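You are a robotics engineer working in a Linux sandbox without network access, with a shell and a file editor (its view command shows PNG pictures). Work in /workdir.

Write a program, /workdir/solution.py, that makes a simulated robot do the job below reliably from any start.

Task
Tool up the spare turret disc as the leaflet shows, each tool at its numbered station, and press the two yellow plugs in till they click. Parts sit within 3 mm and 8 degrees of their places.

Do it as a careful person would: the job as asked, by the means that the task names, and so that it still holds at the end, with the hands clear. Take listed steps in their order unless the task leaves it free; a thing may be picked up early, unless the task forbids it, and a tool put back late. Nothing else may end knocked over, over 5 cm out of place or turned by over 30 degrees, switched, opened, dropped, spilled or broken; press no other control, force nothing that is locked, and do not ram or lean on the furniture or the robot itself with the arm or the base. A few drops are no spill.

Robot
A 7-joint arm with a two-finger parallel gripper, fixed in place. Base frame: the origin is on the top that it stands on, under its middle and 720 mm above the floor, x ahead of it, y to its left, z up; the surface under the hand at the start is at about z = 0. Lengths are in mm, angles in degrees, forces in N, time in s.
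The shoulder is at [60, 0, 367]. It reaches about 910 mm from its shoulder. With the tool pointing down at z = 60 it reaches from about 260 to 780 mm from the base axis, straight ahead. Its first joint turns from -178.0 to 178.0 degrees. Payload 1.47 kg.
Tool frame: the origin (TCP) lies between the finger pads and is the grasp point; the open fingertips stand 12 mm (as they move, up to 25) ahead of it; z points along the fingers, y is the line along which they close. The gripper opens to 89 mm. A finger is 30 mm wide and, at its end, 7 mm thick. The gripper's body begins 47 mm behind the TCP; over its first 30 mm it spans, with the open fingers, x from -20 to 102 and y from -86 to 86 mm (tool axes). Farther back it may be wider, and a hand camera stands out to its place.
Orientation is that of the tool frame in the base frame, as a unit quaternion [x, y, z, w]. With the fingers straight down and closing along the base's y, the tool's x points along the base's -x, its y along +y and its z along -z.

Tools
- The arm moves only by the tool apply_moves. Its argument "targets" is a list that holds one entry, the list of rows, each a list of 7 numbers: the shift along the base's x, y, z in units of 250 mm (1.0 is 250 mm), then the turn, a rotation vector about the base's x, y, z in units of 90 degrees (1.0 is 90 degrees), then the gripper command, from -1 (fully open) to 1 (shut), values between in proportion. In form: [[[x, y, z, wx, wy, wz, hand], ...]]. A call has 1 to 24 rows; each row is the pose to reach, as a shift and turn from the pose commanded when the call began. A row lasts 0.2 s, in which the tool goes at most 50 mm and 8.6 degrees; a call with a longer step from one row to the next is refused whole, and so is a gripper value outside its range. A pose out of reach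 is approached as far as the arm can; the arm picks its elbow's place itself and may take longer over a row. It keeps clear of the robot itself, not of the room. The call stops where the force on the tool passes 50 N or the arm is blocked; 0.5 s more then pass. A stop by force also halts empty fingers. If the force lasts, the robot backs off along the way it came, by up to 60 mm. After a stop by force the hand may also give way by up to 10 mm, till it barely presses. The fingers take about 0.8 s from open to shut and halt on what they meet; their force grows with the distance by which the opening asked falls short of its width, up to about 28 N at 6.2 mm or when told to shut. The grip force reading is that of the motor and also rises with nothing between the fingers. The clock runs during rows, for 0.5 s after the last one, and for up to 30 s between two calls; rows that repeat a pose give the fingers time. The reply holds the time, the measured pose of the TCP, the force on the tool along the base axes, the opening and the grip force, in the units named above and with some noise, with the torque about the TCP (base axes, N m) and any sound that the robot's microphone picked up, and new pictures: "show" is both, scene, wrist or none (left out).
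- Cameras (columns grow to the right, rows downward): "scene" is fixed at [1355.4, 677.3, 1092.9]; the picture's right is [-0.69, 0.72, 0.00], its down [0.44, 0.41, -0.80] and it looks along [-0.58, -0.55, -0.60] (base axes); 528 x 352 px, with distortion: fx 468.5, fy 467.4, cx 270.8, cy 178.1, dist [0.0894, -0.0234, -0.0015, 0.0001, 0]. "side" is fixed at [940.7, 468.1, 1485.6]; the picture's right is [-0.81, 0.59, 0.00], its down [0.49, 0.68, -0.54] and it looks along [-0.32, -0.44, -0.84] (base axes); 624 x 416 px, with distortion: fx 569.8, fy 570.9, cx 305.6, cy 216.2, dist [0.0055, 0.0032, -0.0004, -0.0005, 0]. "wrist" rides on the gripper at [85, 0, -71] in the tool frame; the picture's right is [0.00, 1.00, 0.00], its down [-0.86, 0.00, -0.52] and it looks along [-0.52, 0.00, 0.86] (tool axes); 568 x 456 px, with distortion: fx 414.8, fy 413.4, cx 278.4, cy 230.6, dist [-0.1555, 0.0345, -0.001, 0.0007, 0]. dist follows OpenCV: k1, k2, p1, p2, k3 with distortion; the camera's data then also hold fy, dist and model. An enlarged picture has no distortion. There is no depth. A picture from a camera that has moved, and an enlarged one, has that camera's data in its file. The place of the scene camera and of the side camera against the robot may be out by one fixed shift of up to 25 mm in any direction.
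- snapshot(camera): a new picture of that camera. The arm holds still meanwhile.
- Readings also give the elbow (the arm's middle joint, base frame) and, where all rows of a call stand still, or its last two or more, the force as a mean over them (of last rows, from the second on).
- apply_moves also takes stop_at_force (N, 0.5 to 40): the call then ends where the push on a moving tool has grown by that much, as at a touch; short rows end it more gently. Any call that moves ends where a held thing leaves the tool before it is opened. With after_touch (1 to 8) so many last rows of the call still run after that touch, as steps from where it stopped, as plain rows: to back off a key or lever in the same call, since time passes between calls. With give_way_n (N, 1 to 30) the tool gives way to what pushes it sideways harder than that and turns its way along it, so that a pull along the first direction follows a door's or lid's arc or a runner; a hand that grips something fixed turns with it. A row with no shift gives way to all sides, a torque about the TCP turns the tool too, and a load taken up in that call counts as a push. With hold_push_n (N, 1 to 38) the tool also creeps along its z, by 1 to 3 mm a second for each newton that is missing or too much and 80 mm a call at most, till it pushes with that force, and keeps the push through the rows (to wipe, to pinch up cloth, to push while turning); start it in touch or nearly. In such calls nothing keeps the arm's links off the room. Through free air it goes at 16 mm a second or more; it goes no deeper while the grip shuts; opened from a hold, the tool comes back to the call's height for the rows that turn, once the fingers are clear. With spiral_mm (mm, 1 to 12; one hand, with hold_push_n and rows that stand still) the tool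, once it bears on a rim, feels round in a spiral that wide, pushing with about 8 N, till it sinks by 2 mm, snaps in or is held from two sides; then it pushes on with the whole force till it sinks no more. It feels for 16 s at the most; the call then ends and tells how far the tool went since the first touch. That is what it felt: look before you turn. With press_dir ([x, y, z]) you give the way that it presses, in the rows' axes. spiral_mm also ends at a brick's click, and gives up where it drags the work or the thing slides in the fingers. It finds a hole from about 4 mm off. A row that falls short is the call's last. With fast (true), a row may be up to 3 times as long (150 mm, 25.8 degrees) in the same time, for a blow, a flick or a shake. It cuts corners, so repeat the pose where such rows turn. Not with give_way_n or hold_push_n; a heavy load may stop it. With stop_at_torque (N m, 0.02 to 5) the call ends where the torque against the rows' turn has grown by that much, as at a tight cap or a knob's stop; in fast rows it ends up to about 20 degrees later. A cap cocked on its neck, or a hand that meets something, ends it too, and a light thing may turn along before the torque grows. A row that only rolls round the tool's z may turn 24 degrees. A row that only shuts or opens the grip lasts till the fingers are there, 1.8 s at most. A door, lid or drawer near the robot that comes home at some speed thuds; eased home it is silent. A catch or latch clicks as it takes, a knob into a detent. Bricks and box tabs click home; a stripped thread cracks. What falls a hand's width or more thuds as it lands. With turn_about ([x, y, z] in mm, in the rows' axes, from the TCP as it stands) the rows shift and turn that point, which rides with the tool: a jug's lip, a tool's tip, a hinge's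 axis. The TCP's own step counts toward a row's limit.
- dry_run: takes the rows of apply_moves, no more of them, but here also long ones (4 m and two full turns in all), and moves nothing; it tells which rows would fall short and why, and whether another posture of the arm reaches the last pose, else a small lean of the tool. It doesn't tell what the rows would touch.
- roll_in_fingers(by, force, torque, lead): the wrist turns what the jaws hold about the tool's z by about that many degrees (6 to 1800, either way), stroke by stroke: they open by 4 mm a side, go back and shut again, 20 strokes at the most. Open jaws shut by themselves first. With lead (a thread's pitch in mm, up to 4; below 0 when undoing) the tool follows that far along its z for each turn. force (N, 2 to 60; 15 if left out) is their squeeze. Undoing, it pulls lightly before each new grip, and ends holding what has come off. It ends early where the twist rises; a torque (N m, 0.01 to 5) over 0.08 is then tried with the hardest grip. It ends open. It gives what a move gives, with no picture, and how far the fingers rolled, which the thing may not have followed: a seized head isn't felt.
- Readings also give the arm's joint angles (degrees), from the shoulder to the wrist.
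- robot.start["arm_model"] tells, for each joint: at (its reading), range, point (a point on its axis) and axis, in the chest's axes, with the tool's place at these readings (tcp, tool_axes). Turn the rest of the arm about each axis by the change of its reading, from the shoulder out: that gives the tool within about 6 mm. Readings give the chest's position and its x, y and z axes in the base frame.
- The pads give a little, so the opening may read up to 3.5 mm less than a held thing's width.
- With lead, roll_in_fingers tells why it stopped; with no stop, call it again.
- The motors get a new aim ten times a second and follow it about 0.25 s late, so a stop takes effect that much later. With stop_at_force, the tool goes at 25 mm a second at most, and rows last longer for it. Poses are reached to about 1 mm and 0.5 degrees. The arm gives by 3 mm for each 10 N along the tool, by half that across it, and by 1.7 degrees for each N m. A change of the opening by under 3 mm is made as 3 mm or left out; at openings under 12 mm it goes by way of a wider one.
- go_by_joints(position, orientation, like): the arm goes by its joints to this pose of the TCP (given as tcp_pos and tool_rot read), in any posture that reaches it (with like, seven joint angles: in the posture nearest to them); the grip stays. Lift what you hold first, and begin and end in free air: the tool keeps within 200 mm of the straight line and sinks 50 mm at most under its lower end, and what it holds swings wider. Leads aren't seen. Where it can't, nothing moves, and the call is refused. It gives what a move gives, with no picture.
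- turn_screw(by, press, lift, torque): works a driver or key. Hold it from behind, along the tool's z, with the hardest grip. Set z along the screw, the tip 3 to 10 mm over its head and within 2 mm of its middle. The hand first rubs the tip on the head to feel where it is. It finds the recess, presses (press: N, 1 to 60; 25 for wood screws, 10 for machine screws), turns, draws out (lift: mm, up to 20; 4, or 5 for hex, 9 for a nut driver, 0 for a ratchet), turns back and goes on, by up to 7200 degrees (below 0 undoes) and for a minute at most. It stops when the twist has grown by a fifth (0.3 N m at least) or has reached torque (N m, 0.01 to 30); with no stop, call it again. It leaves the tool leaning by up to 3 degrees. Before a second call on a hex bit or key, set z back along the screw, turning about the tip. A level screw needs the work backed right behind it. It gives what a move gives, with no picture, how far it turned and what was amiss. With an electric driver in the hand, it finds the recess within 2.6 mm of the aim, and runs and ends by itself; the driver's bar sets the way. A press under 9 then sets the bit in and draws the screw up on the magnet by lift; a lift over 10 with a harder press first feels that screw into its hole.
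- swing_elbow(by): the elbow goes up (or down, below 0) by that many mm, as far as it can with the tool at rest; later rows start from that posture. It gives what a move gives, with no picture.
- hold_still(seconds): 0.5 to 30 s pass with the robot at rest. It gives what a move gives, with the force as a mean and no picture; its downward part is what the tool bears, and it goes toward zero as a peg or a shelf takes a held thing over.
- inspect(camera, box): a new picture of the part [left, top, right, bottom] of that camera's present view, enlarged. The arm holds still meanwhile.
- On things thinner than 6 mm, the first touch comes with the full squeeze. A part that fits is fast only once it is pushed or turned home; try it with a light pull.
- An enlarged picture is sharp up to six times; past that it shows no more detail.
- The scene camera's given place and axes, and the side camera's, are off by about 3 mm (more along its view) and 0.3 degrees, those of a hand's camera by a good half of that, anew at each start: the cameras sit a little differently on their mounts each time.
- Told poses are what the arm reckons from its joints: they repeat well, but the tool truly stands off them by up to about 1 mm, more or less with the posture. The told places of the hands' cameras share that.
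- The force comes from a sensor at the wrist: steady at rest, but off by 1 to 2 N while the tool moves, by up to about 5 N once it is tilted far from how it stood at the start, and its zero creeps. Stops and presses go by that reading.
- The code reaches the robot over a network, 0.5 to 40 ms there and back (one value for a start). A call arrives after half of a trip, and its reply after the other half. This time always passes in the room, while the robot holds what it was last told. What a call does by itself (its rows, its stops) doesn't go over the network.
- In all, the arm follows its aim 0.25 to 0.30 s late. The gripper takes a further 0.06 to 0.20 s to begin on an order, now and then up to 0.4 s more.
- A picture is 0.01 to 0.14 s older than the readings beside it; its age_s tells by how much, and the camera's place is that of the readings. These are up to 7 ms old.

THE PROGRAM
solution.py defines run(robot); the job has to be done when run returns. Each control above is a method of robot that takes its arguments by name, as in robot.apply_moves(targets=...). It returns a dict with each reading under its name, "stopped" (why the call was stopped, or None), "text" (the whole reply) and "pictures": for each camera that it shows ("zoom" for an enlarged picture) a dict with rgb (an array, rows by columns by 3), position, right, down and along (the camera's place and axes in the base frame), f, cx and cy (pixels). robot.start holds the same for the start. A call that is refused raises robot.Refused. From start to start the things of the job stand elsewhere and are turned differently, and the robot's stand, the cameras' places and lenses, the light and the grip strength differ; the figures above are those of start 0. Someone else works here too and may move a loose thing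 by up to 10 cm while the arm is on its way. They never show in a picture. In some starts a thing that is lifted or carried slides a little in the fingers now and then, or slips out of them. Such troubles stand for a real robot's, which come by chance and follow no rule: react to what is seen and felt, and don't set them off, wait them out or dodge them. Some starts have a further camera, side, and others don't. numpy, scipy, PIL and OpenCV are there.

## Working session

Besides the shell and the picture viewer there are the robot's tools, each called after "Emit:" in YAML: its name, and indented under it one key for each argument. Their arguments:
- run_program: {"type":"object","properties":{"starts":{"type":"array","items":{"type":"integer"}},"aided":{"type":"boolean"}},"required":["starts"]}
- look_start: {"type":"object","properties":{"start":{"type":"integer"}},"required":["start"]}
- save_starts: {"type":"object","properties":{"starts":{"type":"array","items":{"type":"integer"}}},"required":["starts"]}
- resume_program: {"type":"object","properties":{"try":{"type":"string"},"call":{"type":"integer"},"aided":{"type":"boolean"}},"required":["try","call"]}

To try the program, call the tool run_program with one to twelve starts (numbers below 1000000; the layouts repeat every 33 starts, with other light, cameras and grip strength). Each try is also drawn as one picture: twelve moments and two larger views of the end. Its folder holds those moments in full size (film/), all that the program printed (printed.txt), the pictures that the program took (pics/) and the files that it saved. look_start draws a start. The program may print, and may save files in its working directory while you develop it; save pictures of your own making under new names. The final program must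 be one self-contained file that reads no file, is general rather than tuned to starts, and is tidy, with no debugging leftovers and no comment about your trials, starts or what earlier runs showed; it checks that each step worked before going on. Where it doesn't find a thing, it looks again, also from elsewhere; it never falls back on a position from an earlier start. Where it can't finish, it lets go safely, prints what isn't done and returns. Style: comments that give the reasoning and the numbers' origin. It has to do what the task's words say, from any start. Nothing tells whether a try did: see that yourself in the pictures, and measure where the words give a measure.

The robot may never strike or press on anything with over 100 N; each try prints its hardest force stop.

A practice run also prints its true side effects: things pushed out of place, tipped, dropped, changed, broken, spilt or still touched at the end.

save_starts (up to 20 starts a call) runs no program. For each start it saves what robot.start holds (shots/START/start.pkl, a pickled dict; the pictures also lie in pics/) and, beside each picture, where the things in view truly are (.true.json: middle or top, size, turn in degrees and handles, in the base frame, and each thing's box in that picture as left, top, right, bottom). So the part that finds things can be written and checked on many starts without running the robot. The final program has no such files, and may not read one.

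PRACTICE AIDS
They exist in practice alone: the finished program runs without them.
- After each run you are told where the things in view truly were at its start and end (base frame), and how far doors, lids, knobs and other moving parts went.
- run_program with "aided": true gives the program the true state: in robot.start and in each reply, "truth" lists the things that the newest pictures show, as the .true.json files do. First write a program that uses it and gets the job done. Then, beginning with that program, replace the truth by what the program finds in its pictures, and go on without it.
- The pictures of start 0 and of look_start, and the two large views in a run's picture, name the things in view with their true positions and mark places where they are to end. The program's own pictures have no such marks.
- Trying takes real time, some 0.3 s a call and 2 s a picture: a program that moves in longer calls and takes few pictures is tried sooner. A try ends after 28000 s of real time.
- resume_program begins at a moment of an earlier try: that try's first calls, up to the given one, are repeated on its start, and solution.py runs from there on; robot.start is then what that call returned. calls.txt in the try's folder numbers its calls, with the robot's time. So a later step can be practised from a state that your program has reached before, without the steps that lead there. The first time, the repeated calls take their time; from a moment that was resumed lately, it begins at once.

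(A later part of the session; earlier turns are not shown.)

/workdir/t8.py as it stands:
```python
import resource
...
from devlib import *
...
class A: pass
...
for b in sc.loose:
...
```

```bash
cd /workdir; cat src/30_vision.py; cat src/90_dev.py; cat devlib.py; cat lg.sh
```

```text
# -------------------------------------------------------------------- seeing

CAMERA_MOUNT = pose((85, 0, -71), turn(Y, -31) @ turn(Z, 90))  # as told; axes: right, down, along


class Camera:
    """The hand camera's lens, and what has been learnt of it: its true seat, and the colour of wood."""

    def __init__(self, shot):
        self.height, self.width = shot["rgb"].shape[:2]
        self.f, self.centre = np.array([shot["f"], shot.get("fy", shot["f"])]), np.array([shot["cx"], shot["cy"]])
        self.dist = np.array(shot.get("dist", np.zeros(5)), float)
        pixels = np.dstack(np.meshgrid(np.arange(self.width), np.arange(self.height))).reshape(-1, 1, 2)
        lens = np.array([[self.f[0], 0, self.centre[0]], [0, self.f[1], self.centre[1]], [0, 0, 1]])
        flat = cv2.undistortPointsIter(pixels.astype(float), lens, self.dist, None, None, (cv2.TERM_CRITERIA_COUNT, 20, 0))
        self.rays = np.float32(np.dstack([flat.reshape(self.height, self.width, 2), np.ones((self.height, self.width))]))
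        self.seat = np.eye(4)
        self.wood = np.array([5.1, 0.18, 0.38])

    def project(self, points):
        return np.stack(self.columns_and_rows(points), -1)

    def columns_and_rows(self, points):
        """Where points in the camera's frame show; what is behind it lands far outside."""
        depth = np.maximum(points[..., 2], 1.0)
        x, y = points[..., 0] / depth, points[..., 1] / depth
        k1, k2, p1, p2, k3 = self.dist
        r2 = np.minimum(x * x + y * y, 2.0)
        scale = 1 + r2 * (k1 + r2 * (k2 + r2 * k3)) + 2 * (p1 * y + p2 * x)
        return (x * scale + p2 * r2) * self.f[0] + self.centre[0], (y * scale + p1 * r2) * self.f[1] + self.centre[1]


def log_colours(rgb):
    """Brightness, red against green and green against blue, as logarithms; the 20 damps grain in the dark."""
    r, g, b = np.moveaxis(np.log(rgb + 20), -1, 0)
    return np.stack([(r + g + b) / 3, r - g, g - b], -1)


class Picture:
    """A picture of the hand camera, with the hand as it then stood."""

    def __init__(self, camera, shot, gap):
        self.camera, self.rgb = camera, shot["rgb"]
        axes = np.column_stack([shot["right"], shot["down"], shot["along"]])
        self.told = pose(shot["position"], Rotation.from_matrix(axes).as_matrix())
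        self.hand = Body(hand_shape(round(gap)), self.told @ inverse(CAMERA_MOUNT))
        self.smooth = cv2.GaussianBlur(self.rgb.astype(np.float32), (0, 0), 0.8)
        # Exposure and white balance float, so colours are taken against the table's wood.
        some = log_colours(self.smooth[::4, ::4]).reshape(-1, 3)
        for width in (1.0, 0.5):
            wooden = (abs(some - camera.wood) < width * np.array([0.6, 0.15, 0.22])).all(1)
            if wooden.mean() > 0.04:
                camera.wood = np.median(some[wooden], axis=0)
        self.wood = np.float32(camera.wood)

    @property
    def pose(self):
        return self.told @ self.camera.seat

    @property
    def eye(self):
        return self.pose[:3, 3]

    def pixels(self, points):
        return self.camera.project(place(inverse(self.pose), points))


def likelihoods(colours):
    """Log density of each finish at each colour, over a floor that stands for glints and stray things."""
    fits, channels = np.full((len(FINISHES), len(colours)), -1.5, np.float32), colours.T.copy()
    for fit, looks in zip(fits, FINISHES.values()):
        for mean, spread in np.float32(looks)[..., None]:
            np.maximum(fit, -0.5 * (((channels - mean) / spread) ** 2).sum(0) - np.log(spread).sum(), out=fit)
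    return fits


class Window:
    """A picture, or its part round a place, beside what the known bodies would show there.

    `gain[paint]` tells for each pixel how much better that paint explains it than they do.
    """

    def __init__(self, picture, bodies, about=None, radius=0, cells=150):
        self.picture, camera = picture, picture.camera
        low, high = np.zeros(2), np.array([camera.width, camera.height])
        if about is not None:
            ball = picture.pixels(about + radius * DIRECTIONS)
            low, high = np.clip(ball.min(0), 0, high - 1), np.clip(ball.max(0), 1, high)
        self.range = 1.0 if about is None else norm(about - picture.eye)
        self.stride = int(np.ceil((high - low).max() / cells))
        self.low = low.astype(int)
        self.cut = tuple(slice(a, int(np.ceil(b)), self.stride) for a, b in zip(self.low[::-1], high[::-1]))
        rays = camera.rays[self.cut]
        self.size = np.array(rays.shape[1::-1])
        self.depth = np.full(self.size.prod(), 1e5, np.float32)
        self.paint = np.full(self.size.prod(), PAINT["any"], np.uint8)
        self._draw([picture.hand, *bodies], rays.reshape(-1, 3))
        # Where two paints meet, the pixels are a blend and tell nothing.
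        labels, brush = self.paint.reshape(rays.shape[:2]), np.ones((3 if self.stride > 1 else 4,) * 2)
        self.telling = ((cv2.erode(labels, brush) == cv2.dilate(labels, brush)) & (labels != PAINT["any"])).ravel()

    def _draw(self, bodies, rays):
        ways = unit(rays)
        for body in bodies:
            camera = inverse(body.pose) @ self.picture.pose
            R, eye = camera[:3, :3], camera[:3, 3]
            for piece in body.shape.pieces:
                to = np.float32((piece.middle - eye) @ R)
                slack = to @ to - piece.radius ** 2
                near = np.flatnonzero(ways @ to > (np.sqrt(slack) if slack > 0 else -np.inf))
                for some in in_lots(near, 2000):
                    turned = rays[some] @ R.T
                    depth, entries = piece.cast(eye, turned)
                    front = depth < self.depth[some]
                    self.depth[some[front]] = depth[front]
                    paints = piece.paints[entries[:, front].argmax(0)]
                    self.paint[some[front]] = body.shape.marked(eye + depth[front, None] * turned[front], paints)

    def colours(self):
        return log_colours(self.picture.smooth[self.cut]).reshape(-1, 3) - self.picture.wood

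    @cached_property
    def gain(self):
        fits = likelihoods(self.colours())
        known = np.take_along_axis(fits, self.paint[None], 0)
        # Each paint is judged by how far it falls short of the best, and by no more than a factor of e**4.
        floor = np.maximum(known, fits[[PAINT[kind.paint] for kind in KINDS]].max(0)) - 4
        gain = np.minimum(np.maximum(fits, floor) - np.maximum(known, floor), 4) / 4
        gain[PAINT["any"]] = 0
        return np.float16(gain * self.telling)

    def look_up(self, points):
        """For points in the camera's frame: their cells, and which of them lie open to view."""
        column, row = (np.rint((at - low) / self.stride).astype(int)
                       for at, low in zip(self.picture.camera.columns_and_rows(points), self.low))
        inside = (column >= 0) & (column < self.size[0]) & (row >= 0) & (row < self.size[1])
        index = (row * self.size[0] + column) * inside
        return index, inside & (points[..., 2] < self.depth[index] + 4)


def windows_on(pictures, bodies, about, radius, most=5):
    """Windows round a place, of the pictures that show most of it."""
    def shown(picture):
        ball = picture.pixels(about + 0.5 * radius * DIRECTIONS)
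        return ((ball > 0) & (ball < picture.rgb.shape[1::-1])).all(1).mean()

    nearest = sorted((p for p in pictures if shown(p) > 0.25), key=lambda p: norm(p.eye - about))
    windows = [Window(picture, bodies, about, radius) for picture in nearest[:most + 4]]
    core = about + 0.4 * radius * DIRECTIONS
    core[:, 2] = abs(core[:, 2])

    def worth(window):
        index, shows = window.look_up(place(inverse(window.picture.pose), core))
        return (shows & window.telling[index]).mean() / norm(window.picture.eye - about)

    return sorted(windows, key=worth, reverse=True)[:most]


def evidence(shape, poses, windows, every=1):
    """For each pose: the area (mm2, summed over the windows) that speaks for it less the area that
    speaks against it, and the whole area that was in view."""
    points, normals, paints, areas = shape.skin
    points, normals, paints = points[::every], normals[::every], paints[::every]
    total, seen = np.zeros((2, len(poses)))
    back = inverse(poses)
    for window in windows:
        eye = place(back, window.picture.eye)
        facing = (eye @ normals.T - (points * normals).sum(1)) / norm(eye - shape.middle)[:, None]
        shown = areas[((eye - shape.middle) @ DIRECTIONS.T).argmax(1), ::every] * np.maximum(facing, 0) * every
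        some = np.flatnonzero(shown > 0)
        k, j = np.divmod(some, len(points))
        seen_at = place(inverse(window.picture.pose) @ poses, points).reshape(-1, 3).take(some, axis=0)
        index, shows = window.look_up(seen_at)
        weight = shown.take(some) * (window.range / norm(seen_at)) ** 2 * (shows & window.telling[index])
        total += np.bincount(k, weight * window.gain[paints[j], index], len(poses))
        seen += np.bincount(k, weight, len(poses))
    return total, seen


def agreement_of(body, windows):
    """The share of the body's seen area that speaks for it (below 0: against it), and that area."""
    total, seen = evidence(body.shape, body.pose[None], windows)
    return total[0] / (seen[0] + 1), seen[0]


def as_matrix(spread):
    return np.diag(spread) if np.ndim(spread) == 1 else spread


def climb(shape, seeds, windows, spread, settle=lambda poses: poses, oddness=lambda poses: 0):
    """Random hill climbing from several poses at once, in ever smaller steps; the weaker ones drop out.

    `spread` is the first size of the steps (see fit_edges); `settle` sets poses down.
    Returns the best pose, its evidence, and the share of its area that agrees.
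    """
    random = np.random.default_rng(0)
    for size in np.geomspace(1, 0.12, 9):
        steps = random.normal(size=(len(seeds), 28, 6)) * size
        steps[:, 0] = 0
        steps[:, 1:10, 3:] = 0
        steps = steps @ as_matrix(spread).T
        tries = settle(nudged(seeds[:, None], place(seeds, shape.middle)[:, None], steps).reshape(-1, 4, 4))
        total, seen = evidence(shape, tries, windows, 2 if size > 0.4 else 1)
        total -= oddness(tries) * abs(total)
        best = total.reshape(len(seeds), -1).argmax(1) + 28 * np.arange(len(seeds))
        best = best[np.argsort(-total[best])][:max(2, len(seeds) * 3 // 4)]
        seeds = tries[best]
    return seeds[0], total[best[0]], total[best[0]] / (seen[best[0]] + 1)


def edge_terms(body, window, reach):
    """Matches the body's edges to colour steps up to `reach` pixels to their side.

    Returns for each edge point the pixels that it should move, how clear that step is, how much edge it
    stands for, its place in the camera's frame, and how many pixels a shift by 1 mm along each axis is worth.
    """
    picture, project = window.picture, window.picture.camera.project
    points, ways, lengths = body.shape.seen_edges(place(inverse(body.pose), picture.eye))
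    to_camera = inverse(picture.pose) @ body.pose
    points, ways = place(to_camera, points), ways @ to_camera[:3, :3].T
    pixels = project(points)
    along = project(points + 0.1 * ways) - pixels
    across = unit(along)[:, ::-1] * [1, -1]
    keep = np.ones(len(points), bool)
    for side in (-1, 1):  # both sides of the edge must be clear of the fingers and of nearer things
        aside = np.column_stack([across, 0 * lengths]) * points[:, 2:] * side * (reach + 2) / picture.camera.f[0]
        keep &= window.look_up((points + aside) * (1 - 8 / points[:, 2:]))[1]
    keep &= window.look_up(points)[1]
    points, pixels, across, spans = points[keep], pixels[keep], across[keep], (10 * norm(along) * lengths)[keep]
    if not keep.any():
        return spans, spans, spans, points, points
    steps = np.arange(-reach - 1.5, reach + 1.6, 0.5)
    profile = 0
    for beside in (-1, 0, 1):
        spots = np.float32(pixels[:, None] + steps[:, None] * across[:, None] + beside * across[:, None, ::-1] * [1, -1])
        profile += cv2.remap(picture.smooth, spots[..., 0], spots[..., 1], cv2.INTER_LINEAR, None, cv2.BORDER_REPLICATE) / 3
    rise, steps = norm(profile[:, 2:] - profile[:, :-2]), steps[2:-2]
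    before, here, after = rise[:, :-2], rise[:, 1:-1], rise[:, 2:]
    contrast = here * (here >= before) * (here >= after) / (profile[:, 2:-2].mean(-1) + 40)
    best = np.arange(len(rise)), (np.minimum(contrast, 0.18) * np.exp(-(steps / (0.85 * reach)) ** 2)).argmax(1)
    bend = np.minimum(before[best] - 2 * here[best] + after[best], -1e-6)
    moves = steps[best[1]] + np.clip(0.25 * (before[best] - after[best]) / bend, -0.25, 0.25)
    rates = np.column_stack([((project(points + 0.1 * axis) - pixels) * across).sum(1) * 10 for axis in (X, Y, Z)])
    return moves, np.clip((contrast[best] - 0.02) / 0.07, 0, 1), np.minimum(spans / 4, 1), points, rates


def fit_edges(body, windows, spread, reaches=(6, 4, 3, 2, 2), seat_spread=(0,) * 6):
    """Moves the body till its edges lie on those of the pictures (Gauss-Newton with a robust loss).

    `spread` is how far it is expected to move along and about the base's axes, or a 6x6 matrix
    whose columns are such moves.  With `seat_spread` the camera's seat is corrected as well.
    Returns the fitted body, the share of clear edges that match, and the pose's 6x6 covariance.
    """
    camera = windows[0].picture.camera
    freedom = np.zeros((12, 12))
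    freedom[:6, :6] = as_matrix(spread)
    freedom[6:, 6:] = as_matrix(seat_spread)
    gone = np.zeros(12)
    for reach in reaches:
        terms = []
        for window in windows:
            *found, points, rates = edge_terms(body, window, reach)
            R = window.picture.pose[:3, :3]
            levers = place(window.picture.pose, points) - body.middle
            terms.append(np.column_stack([*found, rates @ R.T, np.radians(np.cross(levers, rates @ R.T)),
                                          -rates, -np.radians(np.cross(points, rates))]))
        terms = np.vstack(terms)
        (moves, clear, sizes), J = terms[:, :3].T, terms[:, 3:] @ freedom
        step = np.zeros(12)
        for _ in range(6):
            # Neighbouring points err alike, so each counts as a measurement good to 1.5 pixels only.
            trust = clear * sizes / (1 + ((moves - J @ step) / (0.3 * reach)) ** 2) / 1.5 ** 2
            doubt = np.linalg.inv(J.T @ (J * trust[:, None]) + np.eye(12))
            step = doubt @ (J.T @ (trust * moves) - gone)
        gone += step
        twist = freedom @ step
        body = Body(body.shape, nudged(body.pose, body.middle, twist[:6]))
        camera.seat = camera.seat @ pose(twist[6:9], turn(twist[9:]))
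    matched = (clear * sizes) @ (abs(moves - J @ step) < 0.8) / (sizes.sum() + 1)
    return body, matched, (freedom @ doubt @ freedom.T)[:6, :6]


def seat_camera(pictures, body, windows_for):
    """Finds how the camera truly sits on the hand, and returns the body fitted with that.

    The open fingers tell its shift.  A body seen with the hand turned several ways tells its tilt.
    """
    camera, pads, seats = pictures[0].camera, open_pads(), []
    for picture in pictures:
        camera.seat = np.eye(4)
        fit_edges(Body(pads, picture.hand.pose), [Window(picture, [])], np.zeros(6), (16, 12, 8, 5, 3, 2), (3, 3, 6, 0, 0, 0))
        seats.append(camera.seat)
    camera.seat = np.median(seats, axis=0)
    tilts = np.zeros((6, 6))  # about the finger tips, which so stay where they were seen
    tilts[:, 3:] = 0.3 * np.vstack([np.radians(np.cross(place(inverse(CAMERA_MOUNT), (-15, 0, 10)), np.eye(3))).T, np.eye(3)])
    return fit_edges(body, windows_for(), (3, 3, 1, 0, 0, 2), (10, 8, 6, 4, 3, 2, 2), tilts)[0]


def plan_view(windows, cells, heights, paints):
    """For each paint and height, the mean gain over a grid of places."""
    points = np.float32([np.dstack([cells, np.full(cells.shape[:2], height)]) for height in heights])
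    total, count = np.zeros((len(paints), *points.shape[:-1]), np.float32), np.full(points.shape[:-1], 0.7, np.float32)
    for window in windows:
        for k, layer in enumerate(points):
            index, shows = window.look_up(place(inverse(window.picture.pose), layer))
            shows &= window.telling[index]
            total[:, k] += window.gain[[PAINT[paint] for paint in paints]][:, index] * shows
            count[k] += shows
    return total / count


def cells_over(low, high, step):
    return np.dstack(np.meshgrid(np.arange(low[0], high[0], step), np.arange(low[1], high[1], step), indexing="ij"))


def peaks(values, cells, least):
    """Places where the values are greatest in their neighbourhood, the greatest first."""
    top = (values >= cv2.dilate(values, np.ones((7, 7)))) & (values > least)
    return cells[top][np.argsort(-values[top])]


# ---- development recorder (not in the final program)
import pickle, time, traceback, os
WATCHDOG = 1300; _LOG = None; _STATE = dict(t=0, truth={}, n=0, calls=0, t0=time.time())
SH = {'round': ROUND, 'brass': SLEEVE, 'spot': SPOT_DRILL, 'twist': TWIST_DRILL, 'countersink': COUNTERSINK, 'thread': TAP, 'square': SQUARE, 'yellow': PLUG}
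SHAPES = dict(MOUNT=MOUNT, DISC=DISC, HOLDER_RACK=HOLDER_RACK, TOOL_RACK=TOOL_RACK, LEAFLET=LEAFLET, TOOL_LIST=TOOL_LIST, **{k.name: k for k in KINDS})
def _fmt(a):
    if isinstance(a, np.ndarray): return '[' + ' '.join(('%.0f' if a.size == 7 else '%.1f') % v for v in a.ravel()) + ']'
    if isinstance(a, (float, np.floating)): return '%.2f' % a
    if isinstance(a, tuple): return '(' + ' '.join(map(_fmt, a)) + ')'
    return str(a)
def note(*args):
    if _LOG: print('%3d %6.1f' % (_STATE['calls'], _STATE['t']), *map(_fmt, args), file=_LOG, flush=True)
def truth_near(T):
    th = [t for t in _STATE.get('last', []) if t['name'].split()[0] in SH and norm((np.array(t['centre']) - T[:3, 3])[:2]) < 30]
    return ' '.join('%s%s y%d T%d' % (t['name'][:6], t['centre'], t['yaw'], t['tilt']) for t in th)
def truth_error(b):
    th = [t for t in _STATE.get('last', []) if SH.get(t['name'].split()[0]) is b.shape and norm(b.middle - t['centre']) < 30]
    return ' '.join('%s T%d/%d' % (_fmt(b.middle - t['centre']), angle_between(b.pose[:3, 2], Z), t['tilt']) for t in th)
def _pack(b):
    name = [k for k, v in SHAPES.items() if v is b.shape]
    return (name[0] if name else b.shape.corners.max(0), b.pose)
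def keep(job, tag, pictures, about):
    if not _LOG: return
    sc = job.scene; _STATE['n'] += 1
    d = dict(tag=tag, about=about, seat=job.arm.camera.seat, wood=job.arm.camera.wood, shots=[(p.number, p.gap) for p in pictures], fixtures=[_pack(b) for b in sc.fixtures], disc=sc.disc and sc.disc.pose,
             loose=[_pack(b) for b in sc.loose], seated=[_pack(b) for b in sc.seated.values()], held=job.arm.held and _pack(job.arm.held), truth=list(_STATE['truth'].values()), tool=job.arm.tool, joints=job.arm.joints, calls=_STATE['calls'])
    os.makedirs('kept', exist_ok=True); pickle.dump(d, open('kept/%03d_%s.pkl' % (_STATE['n'], tag), 'wb'))
    note('kept', _STATE['n'], tag, 'pics', [p.number for p in pictures])
def compare(loose, th, allp=False):
    out = []; left = list(loose)
    for t in th:
        S = SH.get(t['name'].split()[0])
        if S is None: continue
        b = min(left, key=lambda b: norm(b.middle - t['centre']), default=None)
        if b is None or norm(b.middle - t['centre']) > 35: out.append('MISSING %s %s T%d' % (S.name, t['centre'], t['tilt'])); continue
        left.remove(b); tilt = angle_between(b.pose[:3, 2], Z); e = b.middle - t['centre']
        dy = 0 if S.turned or t['tilt'] > 20 else wrap(heading(b.pose[:3, 0]) - t['yaw'])
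        if allp or b.shape is not S or norm(e) > 3.5 or abs(tilt - t['tilt']) > 9 or abs(dy) > 6:
            out.append('%s%s %s e%s T%d/%d dy%.0f %s' % ('' if b.shape is S else 'WRONG ' + b.shape.name + ' for ', S.name, np.int_(t['centre']), _fmt(e), tilt, t['tilt'], dy, _fmt(getattr(b, 'note', 0))))
    return out + ['EXTRA %s %s T%d %s' % (b.shape.name, _fmt(b.middle), angle_between(b.pose[:3, 2], Z), _fmt(getattr(b, 'note', 0))) for b in left]
def report(job, tag, about=np.zeros(3), reach=9999):
    sc = job.scene; near = lambda p: norm((p - about)[:2]) < reach
    B = [b for b in sc.loose + list(sc.seated.values()) if near(b.middle)]
    for line in compare(B, [t for t in _STATE['truth'].values() if near(np.array(t['centre']))], reach < 999): note('   ', tag, line)
class _Recorder:
    def __init__(s, robot): s.r = robot; s.start = robot.start; s.Refused = robot.Refused
    def __getattr__(s, name):
        def call(**kw):
            if _STATE['t'] > WATCHDOG: raise SystemError('watchdog')
            r = getattr(s.r, name)(**kw); _STATE['calls'] += 1; _STATE['t'] = r.get('time', _STATE['t'])
            if r.get('truth') and r.get('pictures'):
                _STATE['last'] = r['truth']
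                if _STATE.get('moved'): _STATE['truth'] = {}; _STATE['moved'] = False
                for t in r['truth']: _STATE['truth'][t['name'], tuple(np.int_(t['centre']) // 6)] = t
            if name == 'go_by_joints': print('%3d %6.1f' % (_STATE['calls'], _STATE['t']), 'joints', _fmt(np.array(kw['like'])), _fmt(np.array(r['joint angles'])), _fmt(np.array(r['tcp_pos']) - kw['position']), r['stopped'] or '', file=_STATE['moves'], flush=True)
            if name == 'apply_moves':
                opts = {k: v for k, v in kw.items() if k != 'targets'}; rows = np.array(kw['targets'][0])
                if rows[0, 6] > 0.99: _STATE['moved'] = True
                extra = [l for l in r['text'].split('\n') if l.split(':')[0] not in ('time', 'tcp_pos', 'tool_rot', 'wrist_force', 'moment', 'finger_gap', 'grasp_force', 'joint angles', 'elbow', 'chest position', 'chest axes', 'mean force', "joints allow a turn about the tool's z of")]
                print('%3d %6.1f' % (_STATE['calls'], _STATE['t']), len(rows), _fmt(rows[-1, :3] * 250), _fmt(rows[-1, 3:6] * 90), opts or '', '->', r['tcp_pos'], r['wrist_force'], r['finger_gap'], _fmt(np.array(r['joint angles'])), *extra, file=_STATE['moves'], flush=True)
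                if extra and not (len(extra) == 1 and ('as much as was asked' in extra[0] or 'stops so far' in extra[0])): note('  ..', *extra)
            return r
        return call
_look = Arm.look
def _look_dev(self):
    p = _look(self); _STATE['pics'] = p.number = _STATE.get('pics', 0) + 1; p.gap = self.gap
    return p
Arm.look = _look_dev
_run = run
def run(robot):
    global _LOG
    _LOG = open('log.txt', 'w'); _STATE['moves'] = open('moves.txt', 'w')
    try: _run(_Recorder(robot))
    except Exception:
        note('CRASH', traceback.format_exc()); print(traceback.format_exc()[-600:])
    import resource
    note('end: real', time.time() - _STATE['t0'], 'cpu', time.process_time(), 'MB', resource.getrusage(0).ru_maxrss // 1024)
import pickle,time,glob,os,sys
for _f in sorted(glob.glob('/workdir/src/[1-9][05]_*.py')):
    exec(compile(open(_f).read(),_f,'exec'))
def sheet(ims,cols,out='v/m.png',names=None):
    H=max(i.shape[0] for i in ims); W=max(i.shape[1] for i in ims)
    rows=(len(ims)+cols-1)//cols; M=np.zeros((rows*H,cols*W,3),np.uint8)
    for k,i in enumerate(ims):
        M[k//cols*H:k//cols*H+i.shape[0],k%cols*W:k%cols*W+i.shape[1]]=i
        if names: cv2.putText(M,str(names[k]),(k%cols*W+3,k//cols*H+14),0,0.45,(255,0,0),1)
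    cv2.imwrite(out,M[...,::-1])
SH={'round':ROUND,'brass':SLEEVE,'spot':SPOT_DRILL,'twist':TWIST_DRILL,'countersink':COUNTERSINK,'thread':TAP,'square':SQUARE,'yellow':PLUG}
def load(run):
    L=pickle.load(open(f'/workdir/runs/{run}/log.pkl','rb')); cam=Camera(L[0]['pic'])
    P={e['tag']:Picture(cam,e['pic'],e['state']['finger_gap']) for e in L}
    th={(t['name'],tuple(t['centre'])):t for e in L for t in e['truth'] or []}
    return cam,P,list(th.values())
def true_bodies(th):
    c=lambda n:np.array([t['centre'] for t in th if n in t['name']])
    yaw=[t['yaw'] for t in th if 'twist' in t['name']][0]+180; R=turn(Z,yaw)
    D=(c('twist')[0]+R@[181,6,0])*[1,1,0]
    B=[Body(Shape([block((-550,550),(-460,260),(-30,0),'wood')]),pose(D,R)),Body(MOUNT,np.eye(4)),Body(DISC,pose(D,R@turn(Z,90))),Body(HOLDER_RACK,pose(D+R@[285,30,0],R)),Body(TOOL_RACK,pose(D+R@[-265,30,0],R)),Body(TOOL_LIST,pose(D+R@[-230,-370,0],R))]
    for t in th:
        if t['name']=='leaflet':
            Q=turn(Z,t['yaw']+180); B.append(Body(LEAFLET,pose(np.array(t['centre'])*[1,1,0]+Q@[0,96.5,0],Q)))
        elif t['tilt'] in (0,180):
            S=SH[t['name'].split()[0]]; Q=turn(Z,t['yaw'])@turn(X,t['tilt']); B.append(Body(S,pose(t['centre']-Q@S.middle,Q)))
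    return B
def draw(p,bodies,s=1,col=(0,255,0)):
    im=cv2.resize(p.rgb,None,fx=s,fy=s,interpolation=cv2.INTER_CUBIC) if s!=1 else p.rgb.copy()
    for b in bodies:
        P,_,_=b.shape.seen_edges(place(inverse(b.pose),p.eye))
        for u in p.pixels(place(b.pose,P)):
            if abs(u).max()<3000: cv2.circle(im,tuple(((u+.5)*s*8-4).astype(int)),5,col,-1,cv2.LINE_AA,3)
    return im
fmt=_fmt; np.set_printoptions(suppress=True,linewidth=200)
import json
def shot(run,n):
    f=sorted(glob.glob(f'/workdir/runs/{run}/pics/*_wrist.json'),key=lambda f:int(f.split('/')[-1].split('_')[0]))[n]
    j=json.load(open(f)); j['rgb']=cv2.imread(f[:-4]+'png')[...,::-1].copy(); return j
def unpack(e):
    if isinstance(e[0],str): return Body(SHAPES[e[0]],e[1])
    l,w,_=e[0]; return Body(Shape([block((-l,l),(-w,w),(-30,0),'wood')]),e[1])
def kept(run,n):
    d=pickle.load(open(glob.glob(f'/workdir/runs/{run}/kept/{n:03d}_*')[0],'rb'))
    cam=Camera(shot(run,1)); cam.seat=d['seat']; cam.wood=d['wood']
    sc=Scene(); sc.fixtures=[unpack(e) for e in d['fixtures']]; sc.table=sc.fixtures[1]; sc.disc=Body(DISC,d['disc'])
    sc.loose=[unpack(e) for e in d['loose']]; sc.seated={k:unpack(e) for k,e in enumerate(d['seated'])}
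    d['held']=d['held'] and unpack(d['held'])
    return sc,[Picture(cam,shot(run,k),g) for k,g in d['shots']],d
def seat6(cam): return np.r_[cam.seat[:3,3],rotation_vector(cam.seat[:3,:3])].round(2)
def crop(p,at,r=60,size=300,im=None):
    at=np.array(at,float); u=p.pixels(at); s=414*r/norm(at-p.eye)
    if not(0<u[0]<568 and 0<u[1]<456): return None
    im=p.rgb if im is None else im; k=im.shape[0]/456; u=(u+.5)*k; s*=k
    return cv2.warpAffine(im,np.array([[size/2/s,0,size/2-u[0]*size/2/s],[0,size/2/s,size/2-u[1]*size/2/s]]),(size,size),flags=cv2.INTER_CUBIC)
def crops(pics,at,r=60,size=300,B=None): return [i for i in (crop(p,at,r,size,draw(p,B,3) if B else None) for p in pics) if i is not None]
#!/bin/bash
# lg.sh run [from to]: the log without routine lines
grep -v " kept \| final \| fixture \| hole \|by way of the table inf\|close .*T0/0 dy0 0$" runs/$1/log.txt | awk -v a=${2:-0} -v b=${3:-99999} '$2>=a && $2<=b' | cut -c1-${W:-165}
```

```bash
cd /workdir; ./lg.sh 015_start13 0 330 | head -90; cat show.py
```

```text
 55  107.8 disc z -1.26
 55  107.8 disc [299.5 -280.0 0.0] 89.98 0.32 [-0.7 0.3 -0.9]
 55  107.8 ==== plug at station 4
 59  144.8     close plug [ 618 -290   39] e[-0.4 0.3 0.7] T0/0 dy0 (1045.56 0.90 0.82)
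 59  144.8 direct 1.47
 59  144.8 grasp 18 [0.0 0.0 46.2] lean 0.00 0.00 gap 36.00 36.00 short 0.00 [-27 51 0 86 -0 43 -3] [-63 17 0 146 0 17 -3]
 61  151.5 hover [0.3 -0.4 0.0] 0.80 0.90 600.12 yellow[618.0, -290.0, 39.0] y180 T0
 63  157.5 gap 18.00 [0.5 0.0 -0.5]
 68  165.0 held (0.67 (0.61 495.76)) choice 0 0.00 moved [-0.1 0.2 -0.6] -0.08 ERR [-0.1 0.2 0.9] T0/0
 70  166.6 held (0.62 (0.50 439.17)) choice 0 0.00 moved [-0.0 0.0 -0.1] 0.25 ERR [-0.1 0.9 0.3] T0/1
 71  168.2 aim [0.1 0.3] short 0.00
 72  169.8 left 5.65 yellow[236.0, -344.0, 77.0] y145 T1
 73  172.2   .. heard: snap stopped in row 1: the force on the tool changed by as much as was asked; the commanded pose now lies on the row's line, as far along as t
 73  172.2 left after push -2.85 1
 76  175.2 after True 0.94 517.36 yellow[236.0, -344.0, 53.0] y144 T0
 76  175.2 ==== plug at station 8
 80  182.4     close plug [ 684 -290   39] e[-0.3 -0.3 0.2] T0/0 dy0 (1119.99 0.94 0.76)
 80  182.4 direct 1.59
 80  182.4 grasp 18 [0.0 0.0 46.2] lean 0.00 0.00 gap 36.00 36.00 short 0.00 [-25 64 -0 61 -0 55 6] [-35 15 0 149 0 16 -5]
 82  187.5 hover [-0.1 0.5 0.0] 0.79 0.97 600.55 yellow[684.0, -290.0, 39.0] y180 T0
 84  193.1 gap 18.00 [-0.3 -0.0 -0.2]
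 89  200.3 held (0.64 (0.54 509.66)) choice 0 0.00 moved [0.4 -0.2 -0.7] 0.21 ERR [-0.6 0.6 0.4] T0/1
 91  202.0 held (0.66 (0.42 484.09)) choice 0 0.00 moved [0.1 -0.0 0.1] 0.10 ERR [-0.4 0.3 0.4] T0/0
 92  203.6 aim [0.3 -1.1] short 0.00
 93  205.8 left 11.45 yellow[362.0, -216.0, 77.0] y-178 T0
 94  209.8   .. the tool went since the first touch: [0.9, 0.1, -7.0] stopped in row 8: it sank and bears again, or is held from two sides; the commanded pose is now
 94  209.8 left after spiral 4.54
 95  211.5   .. heard: snap stopped in row 1: the force on the tool changed by as much as was asked; the commanded pose now lies on the row's line, as far along as t
 95  211.5 left after push -2.56 2
 98  214.6 after True 0.95 470.81 yellow[364.0, -217.0, 53.0] y-180 T0
 98  214.6 ==== square holder at station 2
102  221.1     close square holder [ 656 -437   33] e[-0.1 -0.1 -0.7] T0/0 dy-0 (3953.93 0.79 0.69)
102  221.1 direct 1.24
102  221.1 grasp 36 [-6.2 0.0 59.2] lean 7.50 7.50 gap 54.00 54.00 short 0.00 [-32 76 -3 42 -5 59 -116] [-50 7 -0 160 -2 20 -4]
104  227.1 hover [-0.1 -0.8 0.0] 0.76 0.87 2428.55 square[656.0, -437.0, 33.0] y-94 T0
106  233.5 gap 0.00 [0.0 -0.0 -0.2]
107  235.1 TROUBLE the fingers did not get hold of the square holder
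108  236.8 ==== square holder at station 2
113  244.6     close square holder [ 535 -358   33] e[-0.1 1.1 -0.3] T0/0 dy-1 (3372.37 0.69 0.68)
113  244.6 direct 0.78
113  244.6 grasp 36 [1.0 0.0 56.5] lean 0.00 0.00 gap 54.00 54.00 short 0.00 [-38 47 0 96 -0 37 85] [-51 6 0 167 0 7 -6]
115  250.7 hover [0.3 0.0 0.0] 0.67 0.90 2246.87 square[535.0, -358.0, 33.0] y57 T0
117  256.7 gap 36.00 [-0.5 -0.0 -0.3]
122  263.9 held (0.61 (0.90 941.97)) choice 0 0.00 moved [-0.4 0.3 -1.7] 1.26 ERR [-0.8 1.2 -1.0] T1/0
124  265.7 held (0.61 (0.97 907.38)) choice 0 0.00 moved [-0.1 0.1 -0.2] 0.12 ERR [-1.1 1.8 -1.4] T0/1
125  267.5 aim [-0.3 0.1] short 0.00
126  269.9 left 4.87 square[226.0, -208.0, 95.0] y135 T1
127  288.1   .. the tool went since the first touch: [0.0, 0.8, -4.5]
127  288.1 left after push -2.24
130  292.1 after True 0.89 1924.05 square[226.0, -206.0, 53.0] y136 T0
130  292.1 ==== square holder at station 6
135  300.3     close square holder [ 636 -362   18] e[0.3 0.3 0.3] T90/90 dy0 (3866.43 0.79 0.71)
139  308.4     close round holder [ 411 -378   40] e[-0.3 0.1 0.3] T0/0 dy0 (2103.00 0.79 0.78)
139  308.4 direct inf
139  308.4 by way of the table 0.54 2.54
139  308.4 grasp 40 [2.0 0.0 52.4] lean 0.00 0.00 gap 58.00 58.00 short 0.00 [-47 36 0 117 -0 28 3] [-92 30 0 129 -0 20 -2]
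141  317.9 hover [-0.2 0.1 0.0] 0.77 0.75 1529.42 round [411.0, -378.0, 40.0] y-111 T0
143  324.7 gap 39.60 [0.4 0.0 -0.5]
from devlib import *
# show.py run n [scale]: the kept pictures with the scene as known before that step
sc,pics,d=kept(sys.argv[1],int(sys.argv[2]))
if d['tag']=='close': sc.revise(pics,d['about'],110)
B=sc.loose+list(sc.seated.values())+([Body(d['held'].shape,pics[0].hand.pose@d['held'].pose)] if d['held'] else [])
for b in sc.loose:
    if norm(b.middle-d['about'])<120: print(b.shape.name,b.middle.round(1),angle_between(b.pose[:3,2],Z).round(),fmt(getattr(b,'note',0)))
print(compare([b for b in B if norm(b.middle-d['about'])<120],[t for t in d['truth'] if norm(t['centre']-d['about'])<120],True))
sheet([draw(p,B,float(sys.argv[3]) if len(sys.argv)>3 else 1.5) for p in pics],2)
```

```bash
cd /workdir; awk '$1>=102 && $1<=108' runs/015_start13/moves.txt | cut -c1-250; grep "kept" runs/015_start13/log.txt | awk '$1>=100 && $1<=115'; ls runs/015_start13 runs/015_start13/film; sed -n 1,5p runs/015_start13/calls.txt | cut -c1-200
```

```text
103  227.1 18 [-0.2 22.4 -28.0] [-11.9 24.5 119.0]  -> [657.4, -416.5, 139.3] [-0.1, 0.2, -0.1] 54.0 [-44 69 26 44 -33 68 -108]
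105  232.0 2 [-0.0 -0.3 -80.3] [-0.2 0.4 0.0] {'stop_at_force': 7} -> [658.1, -416.9, 58.8] [-0.2, 0.0, -0.1] 54.0 [-41 79 24 38 -34 64 -108]
106  233.5 1 [0.0 0.0 0.0] [0.0 0.0 0.0]  -> [657.9, -416.7, 58.4] [-0.3, 0.2, -0.1] 0.0 [-41 79 24 38 -34 64 -108]
107  235.1 1 [0.0 0.0 0.0] [0.0 0.0 0.0]  -> [657.9, -416.6, 58.4] [-0.3, 0.1, -0.1] 53.6 [-41 79 24 38 -34 64 -108]
108  236.8 5 [0.0 0.0 50.0] [0.0 -0.0 -0.0]  -> [657.9, -416.6, 109.1] [-0.1, 0.2, 0.0] 53.6 [-43 73 28 42 -36 68 -107]
102  221.1 kept 12 close pics [40, 41]
104  227.1 kept 13 hover pics [42]
113  244.6 kept 14 close pics [43, 44]
115  250.7 kept 15 hover pics [45]
runs/015_start13:
calls.txt
film
film.png
kept
log.txt
moves.txt
pics
printed.txt
solution.py

runs/015_start13/film:
00_0s.png
01_25s.png
02_50s.png
03_151s.png
04_193s.png
05_240s.png
06_304s.png
07_388s.png
08_485s.png
09_672s.png
10_850s.png
11_1034s.png
1 2.3 s apply_moves
2 5.8 s apply_moves
3 5.8 s snapshot
4 8.0 s apply_moves
5 8.0 s snapshot
```

```bash
cd /workdir; grep "kept" runs/015_start13/log.txt | awk '$1>=130 && $1<=140'; ./lg.sh 015_start13 330 520 | head -70; python3 show.py 015_start13 19 1.3
```

```text
130  292.1 kept 18 after pics [48]
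135  300.3 kept 19 close pics [49, 50]
139  308.4 kept 20 close pics [51, 52]
148  331.8 held (0.74 (0.84 1499.65)) choice 0 0.00 moved [0.0 0.1 -0.8] 0.17 ERR [-0.3 1.3 0.2] T0/0
152  338.2 ==== square holder at station 6
157  347.5     close square holder [ 636 -362   18] e[0.5 0.9 0.5] T90/90 dy0 (4086.82 0.83 0.57)
157  347.5 direct inf
157  347.5 TROUBLE the hand can't get at the square holder
158  352.7 ==== square holder at station 6
162  357.3     close square holder [ 636 -362   18] e[0.4 0.7 0.4] T90/90 dy0 (4052.10 0.84 0.64)
162  357.3 direct inf
162  357.3 TROUBLE the hand can't get at the square holder
163  363.9 ==== square holder at station 6
167  369.1     close square holder [ 636 -362   18] e[0.4 0.7 0.1] T90/90 dy0 (4046.53 0.85 0.66)
167  369.1 direct inf
167  369.1 TROUBLE the hand can't get at the square holder
168  376.8 ==== square holder at station 6
172  381.6     close square holder [ 636 -362   18] e[0.6 0.7 0.5] T91/90 dy0 (4068.28 0.82 0.60)
172  381.6 direct inf
172  381.6 TROUBLE the hand can't get at the square holder
173  387.6 ==== square holder at station 6
177  392.4     close square holder [ 636 -362   18] e[0.6 0.6 0.3] T90/90 dy0 (4041.26 0.84 0.65)
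177  392.4 direct inf
177  392.4 TROUBLE the hand can't get at the square holder
178  398.3 ==== square holder at station 6
182  404.9     close square holder [ 636 -362   18] e[0.4 0.9 0.1] T90/90 dy0 (4002.68 0.85 0.63)
182  404.9 direct inf
182  404.9 TROUBLE the hand can't get at the square holder
183  410.3 ==== square holder at station 6
188  416.4     close square holder [ 636 -362   18] e[0.6 0.7 0.3] T89/90 dy0 (4051.88 0.84 0.65)
188  416.4 direct inf
188  416.4 TROUBLE the hand can't get at the square holder
189  421.7 ==== round holder at station 5
193  428.3     close round holder [498 -67  32] e[-0.8 0.4 0.5] T0/0 dy0 (2789.26 0.78 0.77)
193  428.3 direct 0.60
193  428.3 grasp 40 [-0.0 0.0 55.3] lean 0.00 0.00 gap 58.00 58.00 short 0.05 [-9 28 0 134 -0 19 3] [-57 24 0 135 -0 21 3]
195  433.9 hover [0.1 -0.0 0.0] 0.76 0.69 1738.77 round [498.0, -67.0, 32.0] y-97 T0
197  440.5 gap 39.60 [0.5 0.0 -0.1]
202  447.4 held (0.71 (0.83 1571.93)) choice 0 0.00 moved [0.0 -0.0 -0.7] 0.18 ERR [-0.6 1.2 -0.1] T0/1
204  449.0 held (0.74 (0.85 1542.64)) choice 0 0.00 moved [-0.0 -0.0 -0.0] 0.02 ERR [-1.0 0.4 0.2] T0/0
205  450.6 aim [-0.1 -0.1] short 0.00
206  453.2 left 0.03 round [299.0, -369.0, 92.0] y-145 T0
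209  456.1 after True 0.87 1456.52 round [300.0, -370.0, 52.0] y-145 T0
209  456.1 ==== round holder at station 1
213  462.5     close round holder [ 760 -131   32] e[-0.0 0.5 0.4] T0/0 dy0 (2474.23 0.74 0.82)
213  462.5 direct 1.06
213  462.5 grasp 40 [0.9 0.0 58.0] lean 7.50 7.50 gap 58.00 58.00 short 0.00 [-10 65 -0 63 -0 45 5] [-62 9 21 167 2 -2 -28]
215  465.6 hover [-0.3 -0.1 0.0] 0.81 0.67 1690.14 round [760.0, -131.0, 32.0] y-23 T0
217  471.9 gap 39.60 [0.4 0.0 -0.4]
222  479.2 held (0.65 (0.83 1331.60)) choice 0 0.00 moved [-0.1 -0.0 -0.8] 0.33 ERR [-1.1 0.5 0.6] T0/0
224  480.9 held (0.65 (0.86 1379.94)) choice 0 0.00 moved [-0.0 0.0 -0.1] 0.01 ERR [-1.2 0.0 -0.2] T0/0
225  482.5 aim [0.0 -0.6] short 0.00
226  485.0 left -0.04 round [300.0, -190.0, 93.0] y-24 T0
229  488.4 after True 0.89 1436.89 round [300.0, -190.0, 52.0] y-24 T0
229  488.4 ==== round holder at station 7
233  495.2     close round holder [  41 -461   32] e[-0.8 0.7 0.5] T0/0 dy0 (2902.90 0.81 0.78)
233  495.2 direct 0.60
233  495.2 grasp 40 [0.0 0.0 55.3] lean 0.00 0.00 gap 58.00 58.00 short 0.05 [-92 30 0 130 -0 21 -2] [-40 23 0 136 -0 21 5]
235  500.2 hover [0.2 0.2 0.0] 0.77 0.76 1737.06 round [41.0, -461.0, 32.0] y-151 T0
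237  508.4 gap 40.00 [-0.1 0.0 0.5]
242  515.8 held (0.73 (0.73 1530.78)) choice 0 0.00 moved [-0.1 0.0 -0.7] 0.10 ERR [-0.8 0.4 0.7] T0/0
244  517.5 held (0.72 (0.76 1492.03)) choice 0 0.00 moved [0.0 -0.0 0.0] 0.00 ERR [-1.0 0.5 0.8] T0/0
245  519.1 aim [0.2 -0.5] short 0.00
square holder [ 636.3 -361.7   18.3] 90.0 (3866.41 0.79 0.71)
['square holder [ 636 -362   18] e[0.3 0.3 0.3] T90/90 dy0 (3866.41 0.79 0.71)']
```

View /workdir/v/m.png

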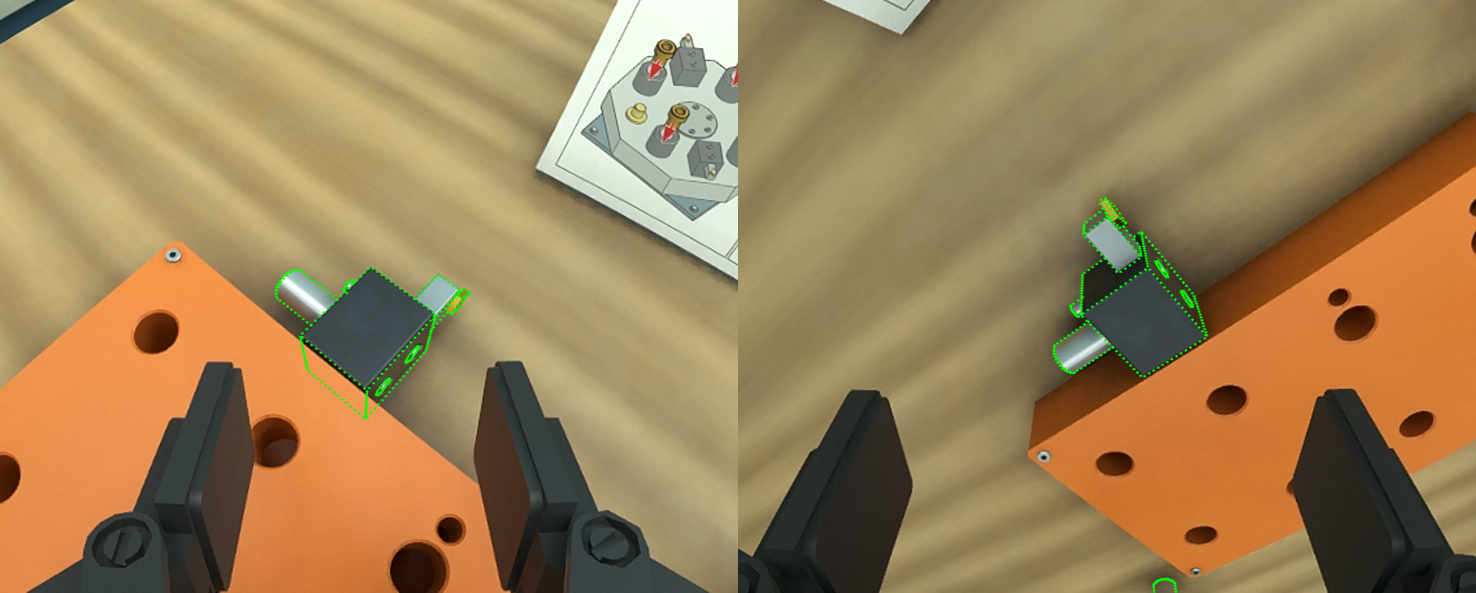

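```bash
cd /workdir; ./lg.sh 015_start5 100 480 | head -80; cat t8.py
```

```text
 58  102.2     close plug [411  -5  58] e[0.1 0.2 2.0] T4/4 dy0 (812.25 0.78 0.76)
 58  102.2 ==== plug at station 4
 62  112.4     close plug [689 349  39] e[-1.1 2.6 4.3] T0/0 dy0 (1047.48 0.85 0.63)
 66  121.3     close plug [411  -5  58] e[-0.3 0.3 1.8] T3/4 dy0 (805.65 0.68 0.77)
 66  121.3 direct inf
 66  121.3 by way of the table 1.49 3.49
 66  121.3 grasp 18 [0.0 0.0 46.2] lean 3.66 0.00 gap 36.00 36.00 short 0.00 [0 12 -1 150 -2 21 6] [-63 30 0 132 0 18 -3]
 68  129.4 hover [0.1 0.0 0.0] 0.73 0.97 536.08 yellow[411.0, -5.0, 58.0] y-158 T4
 70  135.5 gap 17.90 [-0.1 -0.0 -0.4]
 75  144.4 held (0.76 (0.72 542.25)) choice 0 0.00 moved [-0.2 0.1 -0.5] -0.12 ERR [1.2 1.5 1.6] T0/2
 79  152.0 ==== plug at station 4
 84  162.6     close plug [689 349  39] e[-1.9 2.9 4.4] T0/0 dy0 (927.72 0.85 0.48)
 84  162.6 direct 1.71
 84  162.6 grasp 18 [-3.3 0.0 46.0] lean 7.50 7.50 gap 36.00 36.00 short 0.00 [29 64 0 62 0 46 -3] [-2 12 1 160 1 1 -2]
 86  166.7 hover [1.5 -0.8 0.0] 0.62 0.93 648.94 yellow[689.0, 349.0, 39.0] y-135 T0
 88  172.8 gap 17.90 [-0.7 0.0 0.3]
 93  180.8 held (0.66 (0.56 487.29)) choice 0 0.00 moved [-0.1 -0.1 -2.7] -0.31 ERR [-0.3 0.8 1.8] T0/1
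 95  182.4 held (0.66 (0.48 421.50)) choice 0 0.00 moved [-0.2 0.0 -0.5] 0.28 ERR [-0.1 1.9 1.4] T0/1
 96  184.0 aim [0.1 0.6] short 0.00
 97  185.4 left 12.08 yellow[410.0, -7.0, 76.0] y-167 T1
 98  189.3   .. the tool went since the first touch: [-0.3, 0.4, -6.9] stopped in row 8: it sank and bears again, or is held from two sides; the commanded pose is no
 98  189.3 left after spiral 5.19
 99  190.9   .. heard: snap stopped in row 1: the force on the tool changed by as much as was asked; the commanded pose now lies on the row's line, as far along as t
 99  190.9 left after push -2.10 1
102  194.4 after True 0.85 521.96 yellow[410.0, -5.0, 55.0] y-168 T1
102  194.4 ==== plug at station 8
106  202.0     close plug [ 258 -402   17] e[1.7 1.8 0.8] T0/0 dy0 (1545.00 0.98 0.73)
106  202.0 direct 1.46
106  202.0 grasp 18 [3.3 -0.0 46.0] lean 7.50 7.50 gap 36.00 36.00 short 0.00 [-63 32 -0 124 -0 31 -1] [27 20 -0 138 -1 30 -3]
108  207.0 hover [-0.4 -0.5 0.0] 0.76 0.99 796.91 yellow[258.0, -402.0, 17.0] y147 T0
110  213.2 gap 17.90 [0.3 0.0 0.9]
115  221.4 held (0.64 (0.62 487.53)) choice 0 0.00 moved [-0.5 -0.3 0.7] -0.63 ERR [-1.1 -0.9 1.8] T0/1
117  223.1 held (0.63 (0.56 452.18)) choice 0 0.00 moved [-0.0 0.0 -0.0] 0.07 ERR [-0.8 -0.8 1.5] T0/1
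118  225.2 aim [0.5 0.3] short 0.00
119  226.6 left 12.67 yellow[410.0, 174.0, 76.0] y-120 T1
120  229.9   .. the tool went since the first touch: [0.0, 1.3, -7.2] stopped in row 8: it sank and bears again, or is held from two sides; the commanded pose is now
120  229.9 left after spiral 5.47
121  231.6   .. heard: snap stopped in row 1: the force on the tool changed by as much as was asked; the commanded pose now lies on the row's line, as far along as t
121  231.6 left after push -1.62 2
124  234.4 after True 0.96 492.51 yellow[410.0, 175.0, 53.0] y-121 T0
124  234.4 ==== square holder at station 2
128  241.4     close square holder [676 119  33] e[0.2 1.0 1.6] T0/0 dy0 (3985.48 0.84 0.58)
128  241.4 direct 1.29
128  241.4 grasp 42 [1.0 -25.2 55.9] lean 0.00 0.00 gap 60.00 60.00 short 0.00 [8 51 0 87 0 42 68] [23 6 0 167 0 7 -68]
130  246.7 hover [-0.7 0.3 0.0] 0.55 0.85 2707.83 square[676.0, 119.0, 33.0] y30 T0
132  253.3 gap 42.90 [0.2 -0.0 -0.3]
138  263.2 held (0.69 (0.85 1583.60)) choice 0 0.00 moved [0.0 -0.5 -0.6] -0.22 ERR [-1.2 -0.5 1.5] T0/0
140  265.1 held (0.72 (0.84 1596.11)) choice 0 0.00 moved [0.0 -0.1 -0.1] 0.08 ERR [-1.2 0.1 1.1] T0/0
141  267.5 aim [0.5 0.1] short 0.00
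142  268.9 left 28.69 square[306.0, 83.0, 92.0] y179 T0
143  273.8   .. the tool went since the first touch: [-0.7, 2.0, -28.6] stopped in row 8: it sank and bears again, or is held from two sides; the commanded pose is n
143  273.8 left after spiral 1.40
146  276.8 after True 0.90 2240.51 square[305.0, 85.0, 53.0] y178 T0
146  276.8 ==== square holder at station 6
150  284.1     close square holder [411 315  14] e[-0.5 0.2 0.8] T55/54 dy0 (4267.21 0.81 0.63)
150  284.1 direct inf
150  284.1 TROUBLE the hand can't get at the square holder
151  291.1 ==== square holder at station 6
155  296.6     close square holder [411 315  14] e[-0.7 0.0 0.4] T55/54 dy0 (4181.73 0.81 0.65)
155  296.6 direct inf
155  296.6 TROUBLE the hand can't get at the square holder
156  303.4 ==== square holder at station 6
160  309.1     close square holder [411 315  14] e[-0.7 0.3 0.8] T54/54 dy0 (3509.17 0.71 0.75)
160  309.1 direct inf
160  309.1 TROUBLE the hand can't get at the square holder
161  315.9 ==== square holder at station 6
165  321.7     close square holder [411 315  14] e[-0.7 0.3 0.7] T55/54 dy0 (3771.67 0.74 0.69)
165  321.7 direct inf
165  321.7 TROUBLE the hand can't get at the square holder
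166  330.1 ==== square holder at station 6
170  336.1     close square holder [411 315  14] e[-0.8 0.3 0.7] T54/54 dy0 (3185.77 0.69 0.74)
170  336.1 direct inf
170  336.1 TROUBLE the hand can't get at the square holder
171  344.6 ==== square holder at station 6
175  350.1     close square holder [411 315  14] e[-1.0 0.5 0.8] T54/54 dy0 (3154.94 0.68 0.75)
175  350.1 direct inf
175  350.1 TROUBLE the hand can't get at the square holder
176  356.8 ==== square holder at station 6
180  362.7     close square holder [411 315  14] e[-0.5 0.5 1.0] T54/54 dy0 (4060.78 0.78 0.58)
180  362.7 direct inf
import resource
import time; mb('python')
import cv2,scipy.spatial.transform; mb('libs')
from devlib import *
mb('import')
sc0,pics,d=kept('015_start13',1); mb('pictures')
sc=Scene(); sc.find_fixtures(pics[:12]); mb('fixtures'); sc.disc=sc0.disc
sc.find_parts(pics,sc.cells(4)); mb('parts'); print(compare(sc.loose,d['truth'])); del pics
K=Kinematics(pickle.load(open('shots/13/start.pkl','rb')))
class A: pass
j=Job.__new__(Job); j.scene=sc; j.arm=A(); j.arm.kinematics=K; j.setbacks=[]; j.random=np.random.default_rng(0)
list(j.space().viewpoints(sc.loose[0].middle,d['joints'],j.random)); mb('views')
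print(len(hand_shape(40).shell),len(hand_shape(40).corners))
for b in sc.loose:
    if b.shape in (SQUARE,ROUND):
        t,_=j.plan(b,[s for s in SEATS if s.kind is b.shape][0]); mb('plan %s %.1f'%(b.shape.name,t.cost))
```

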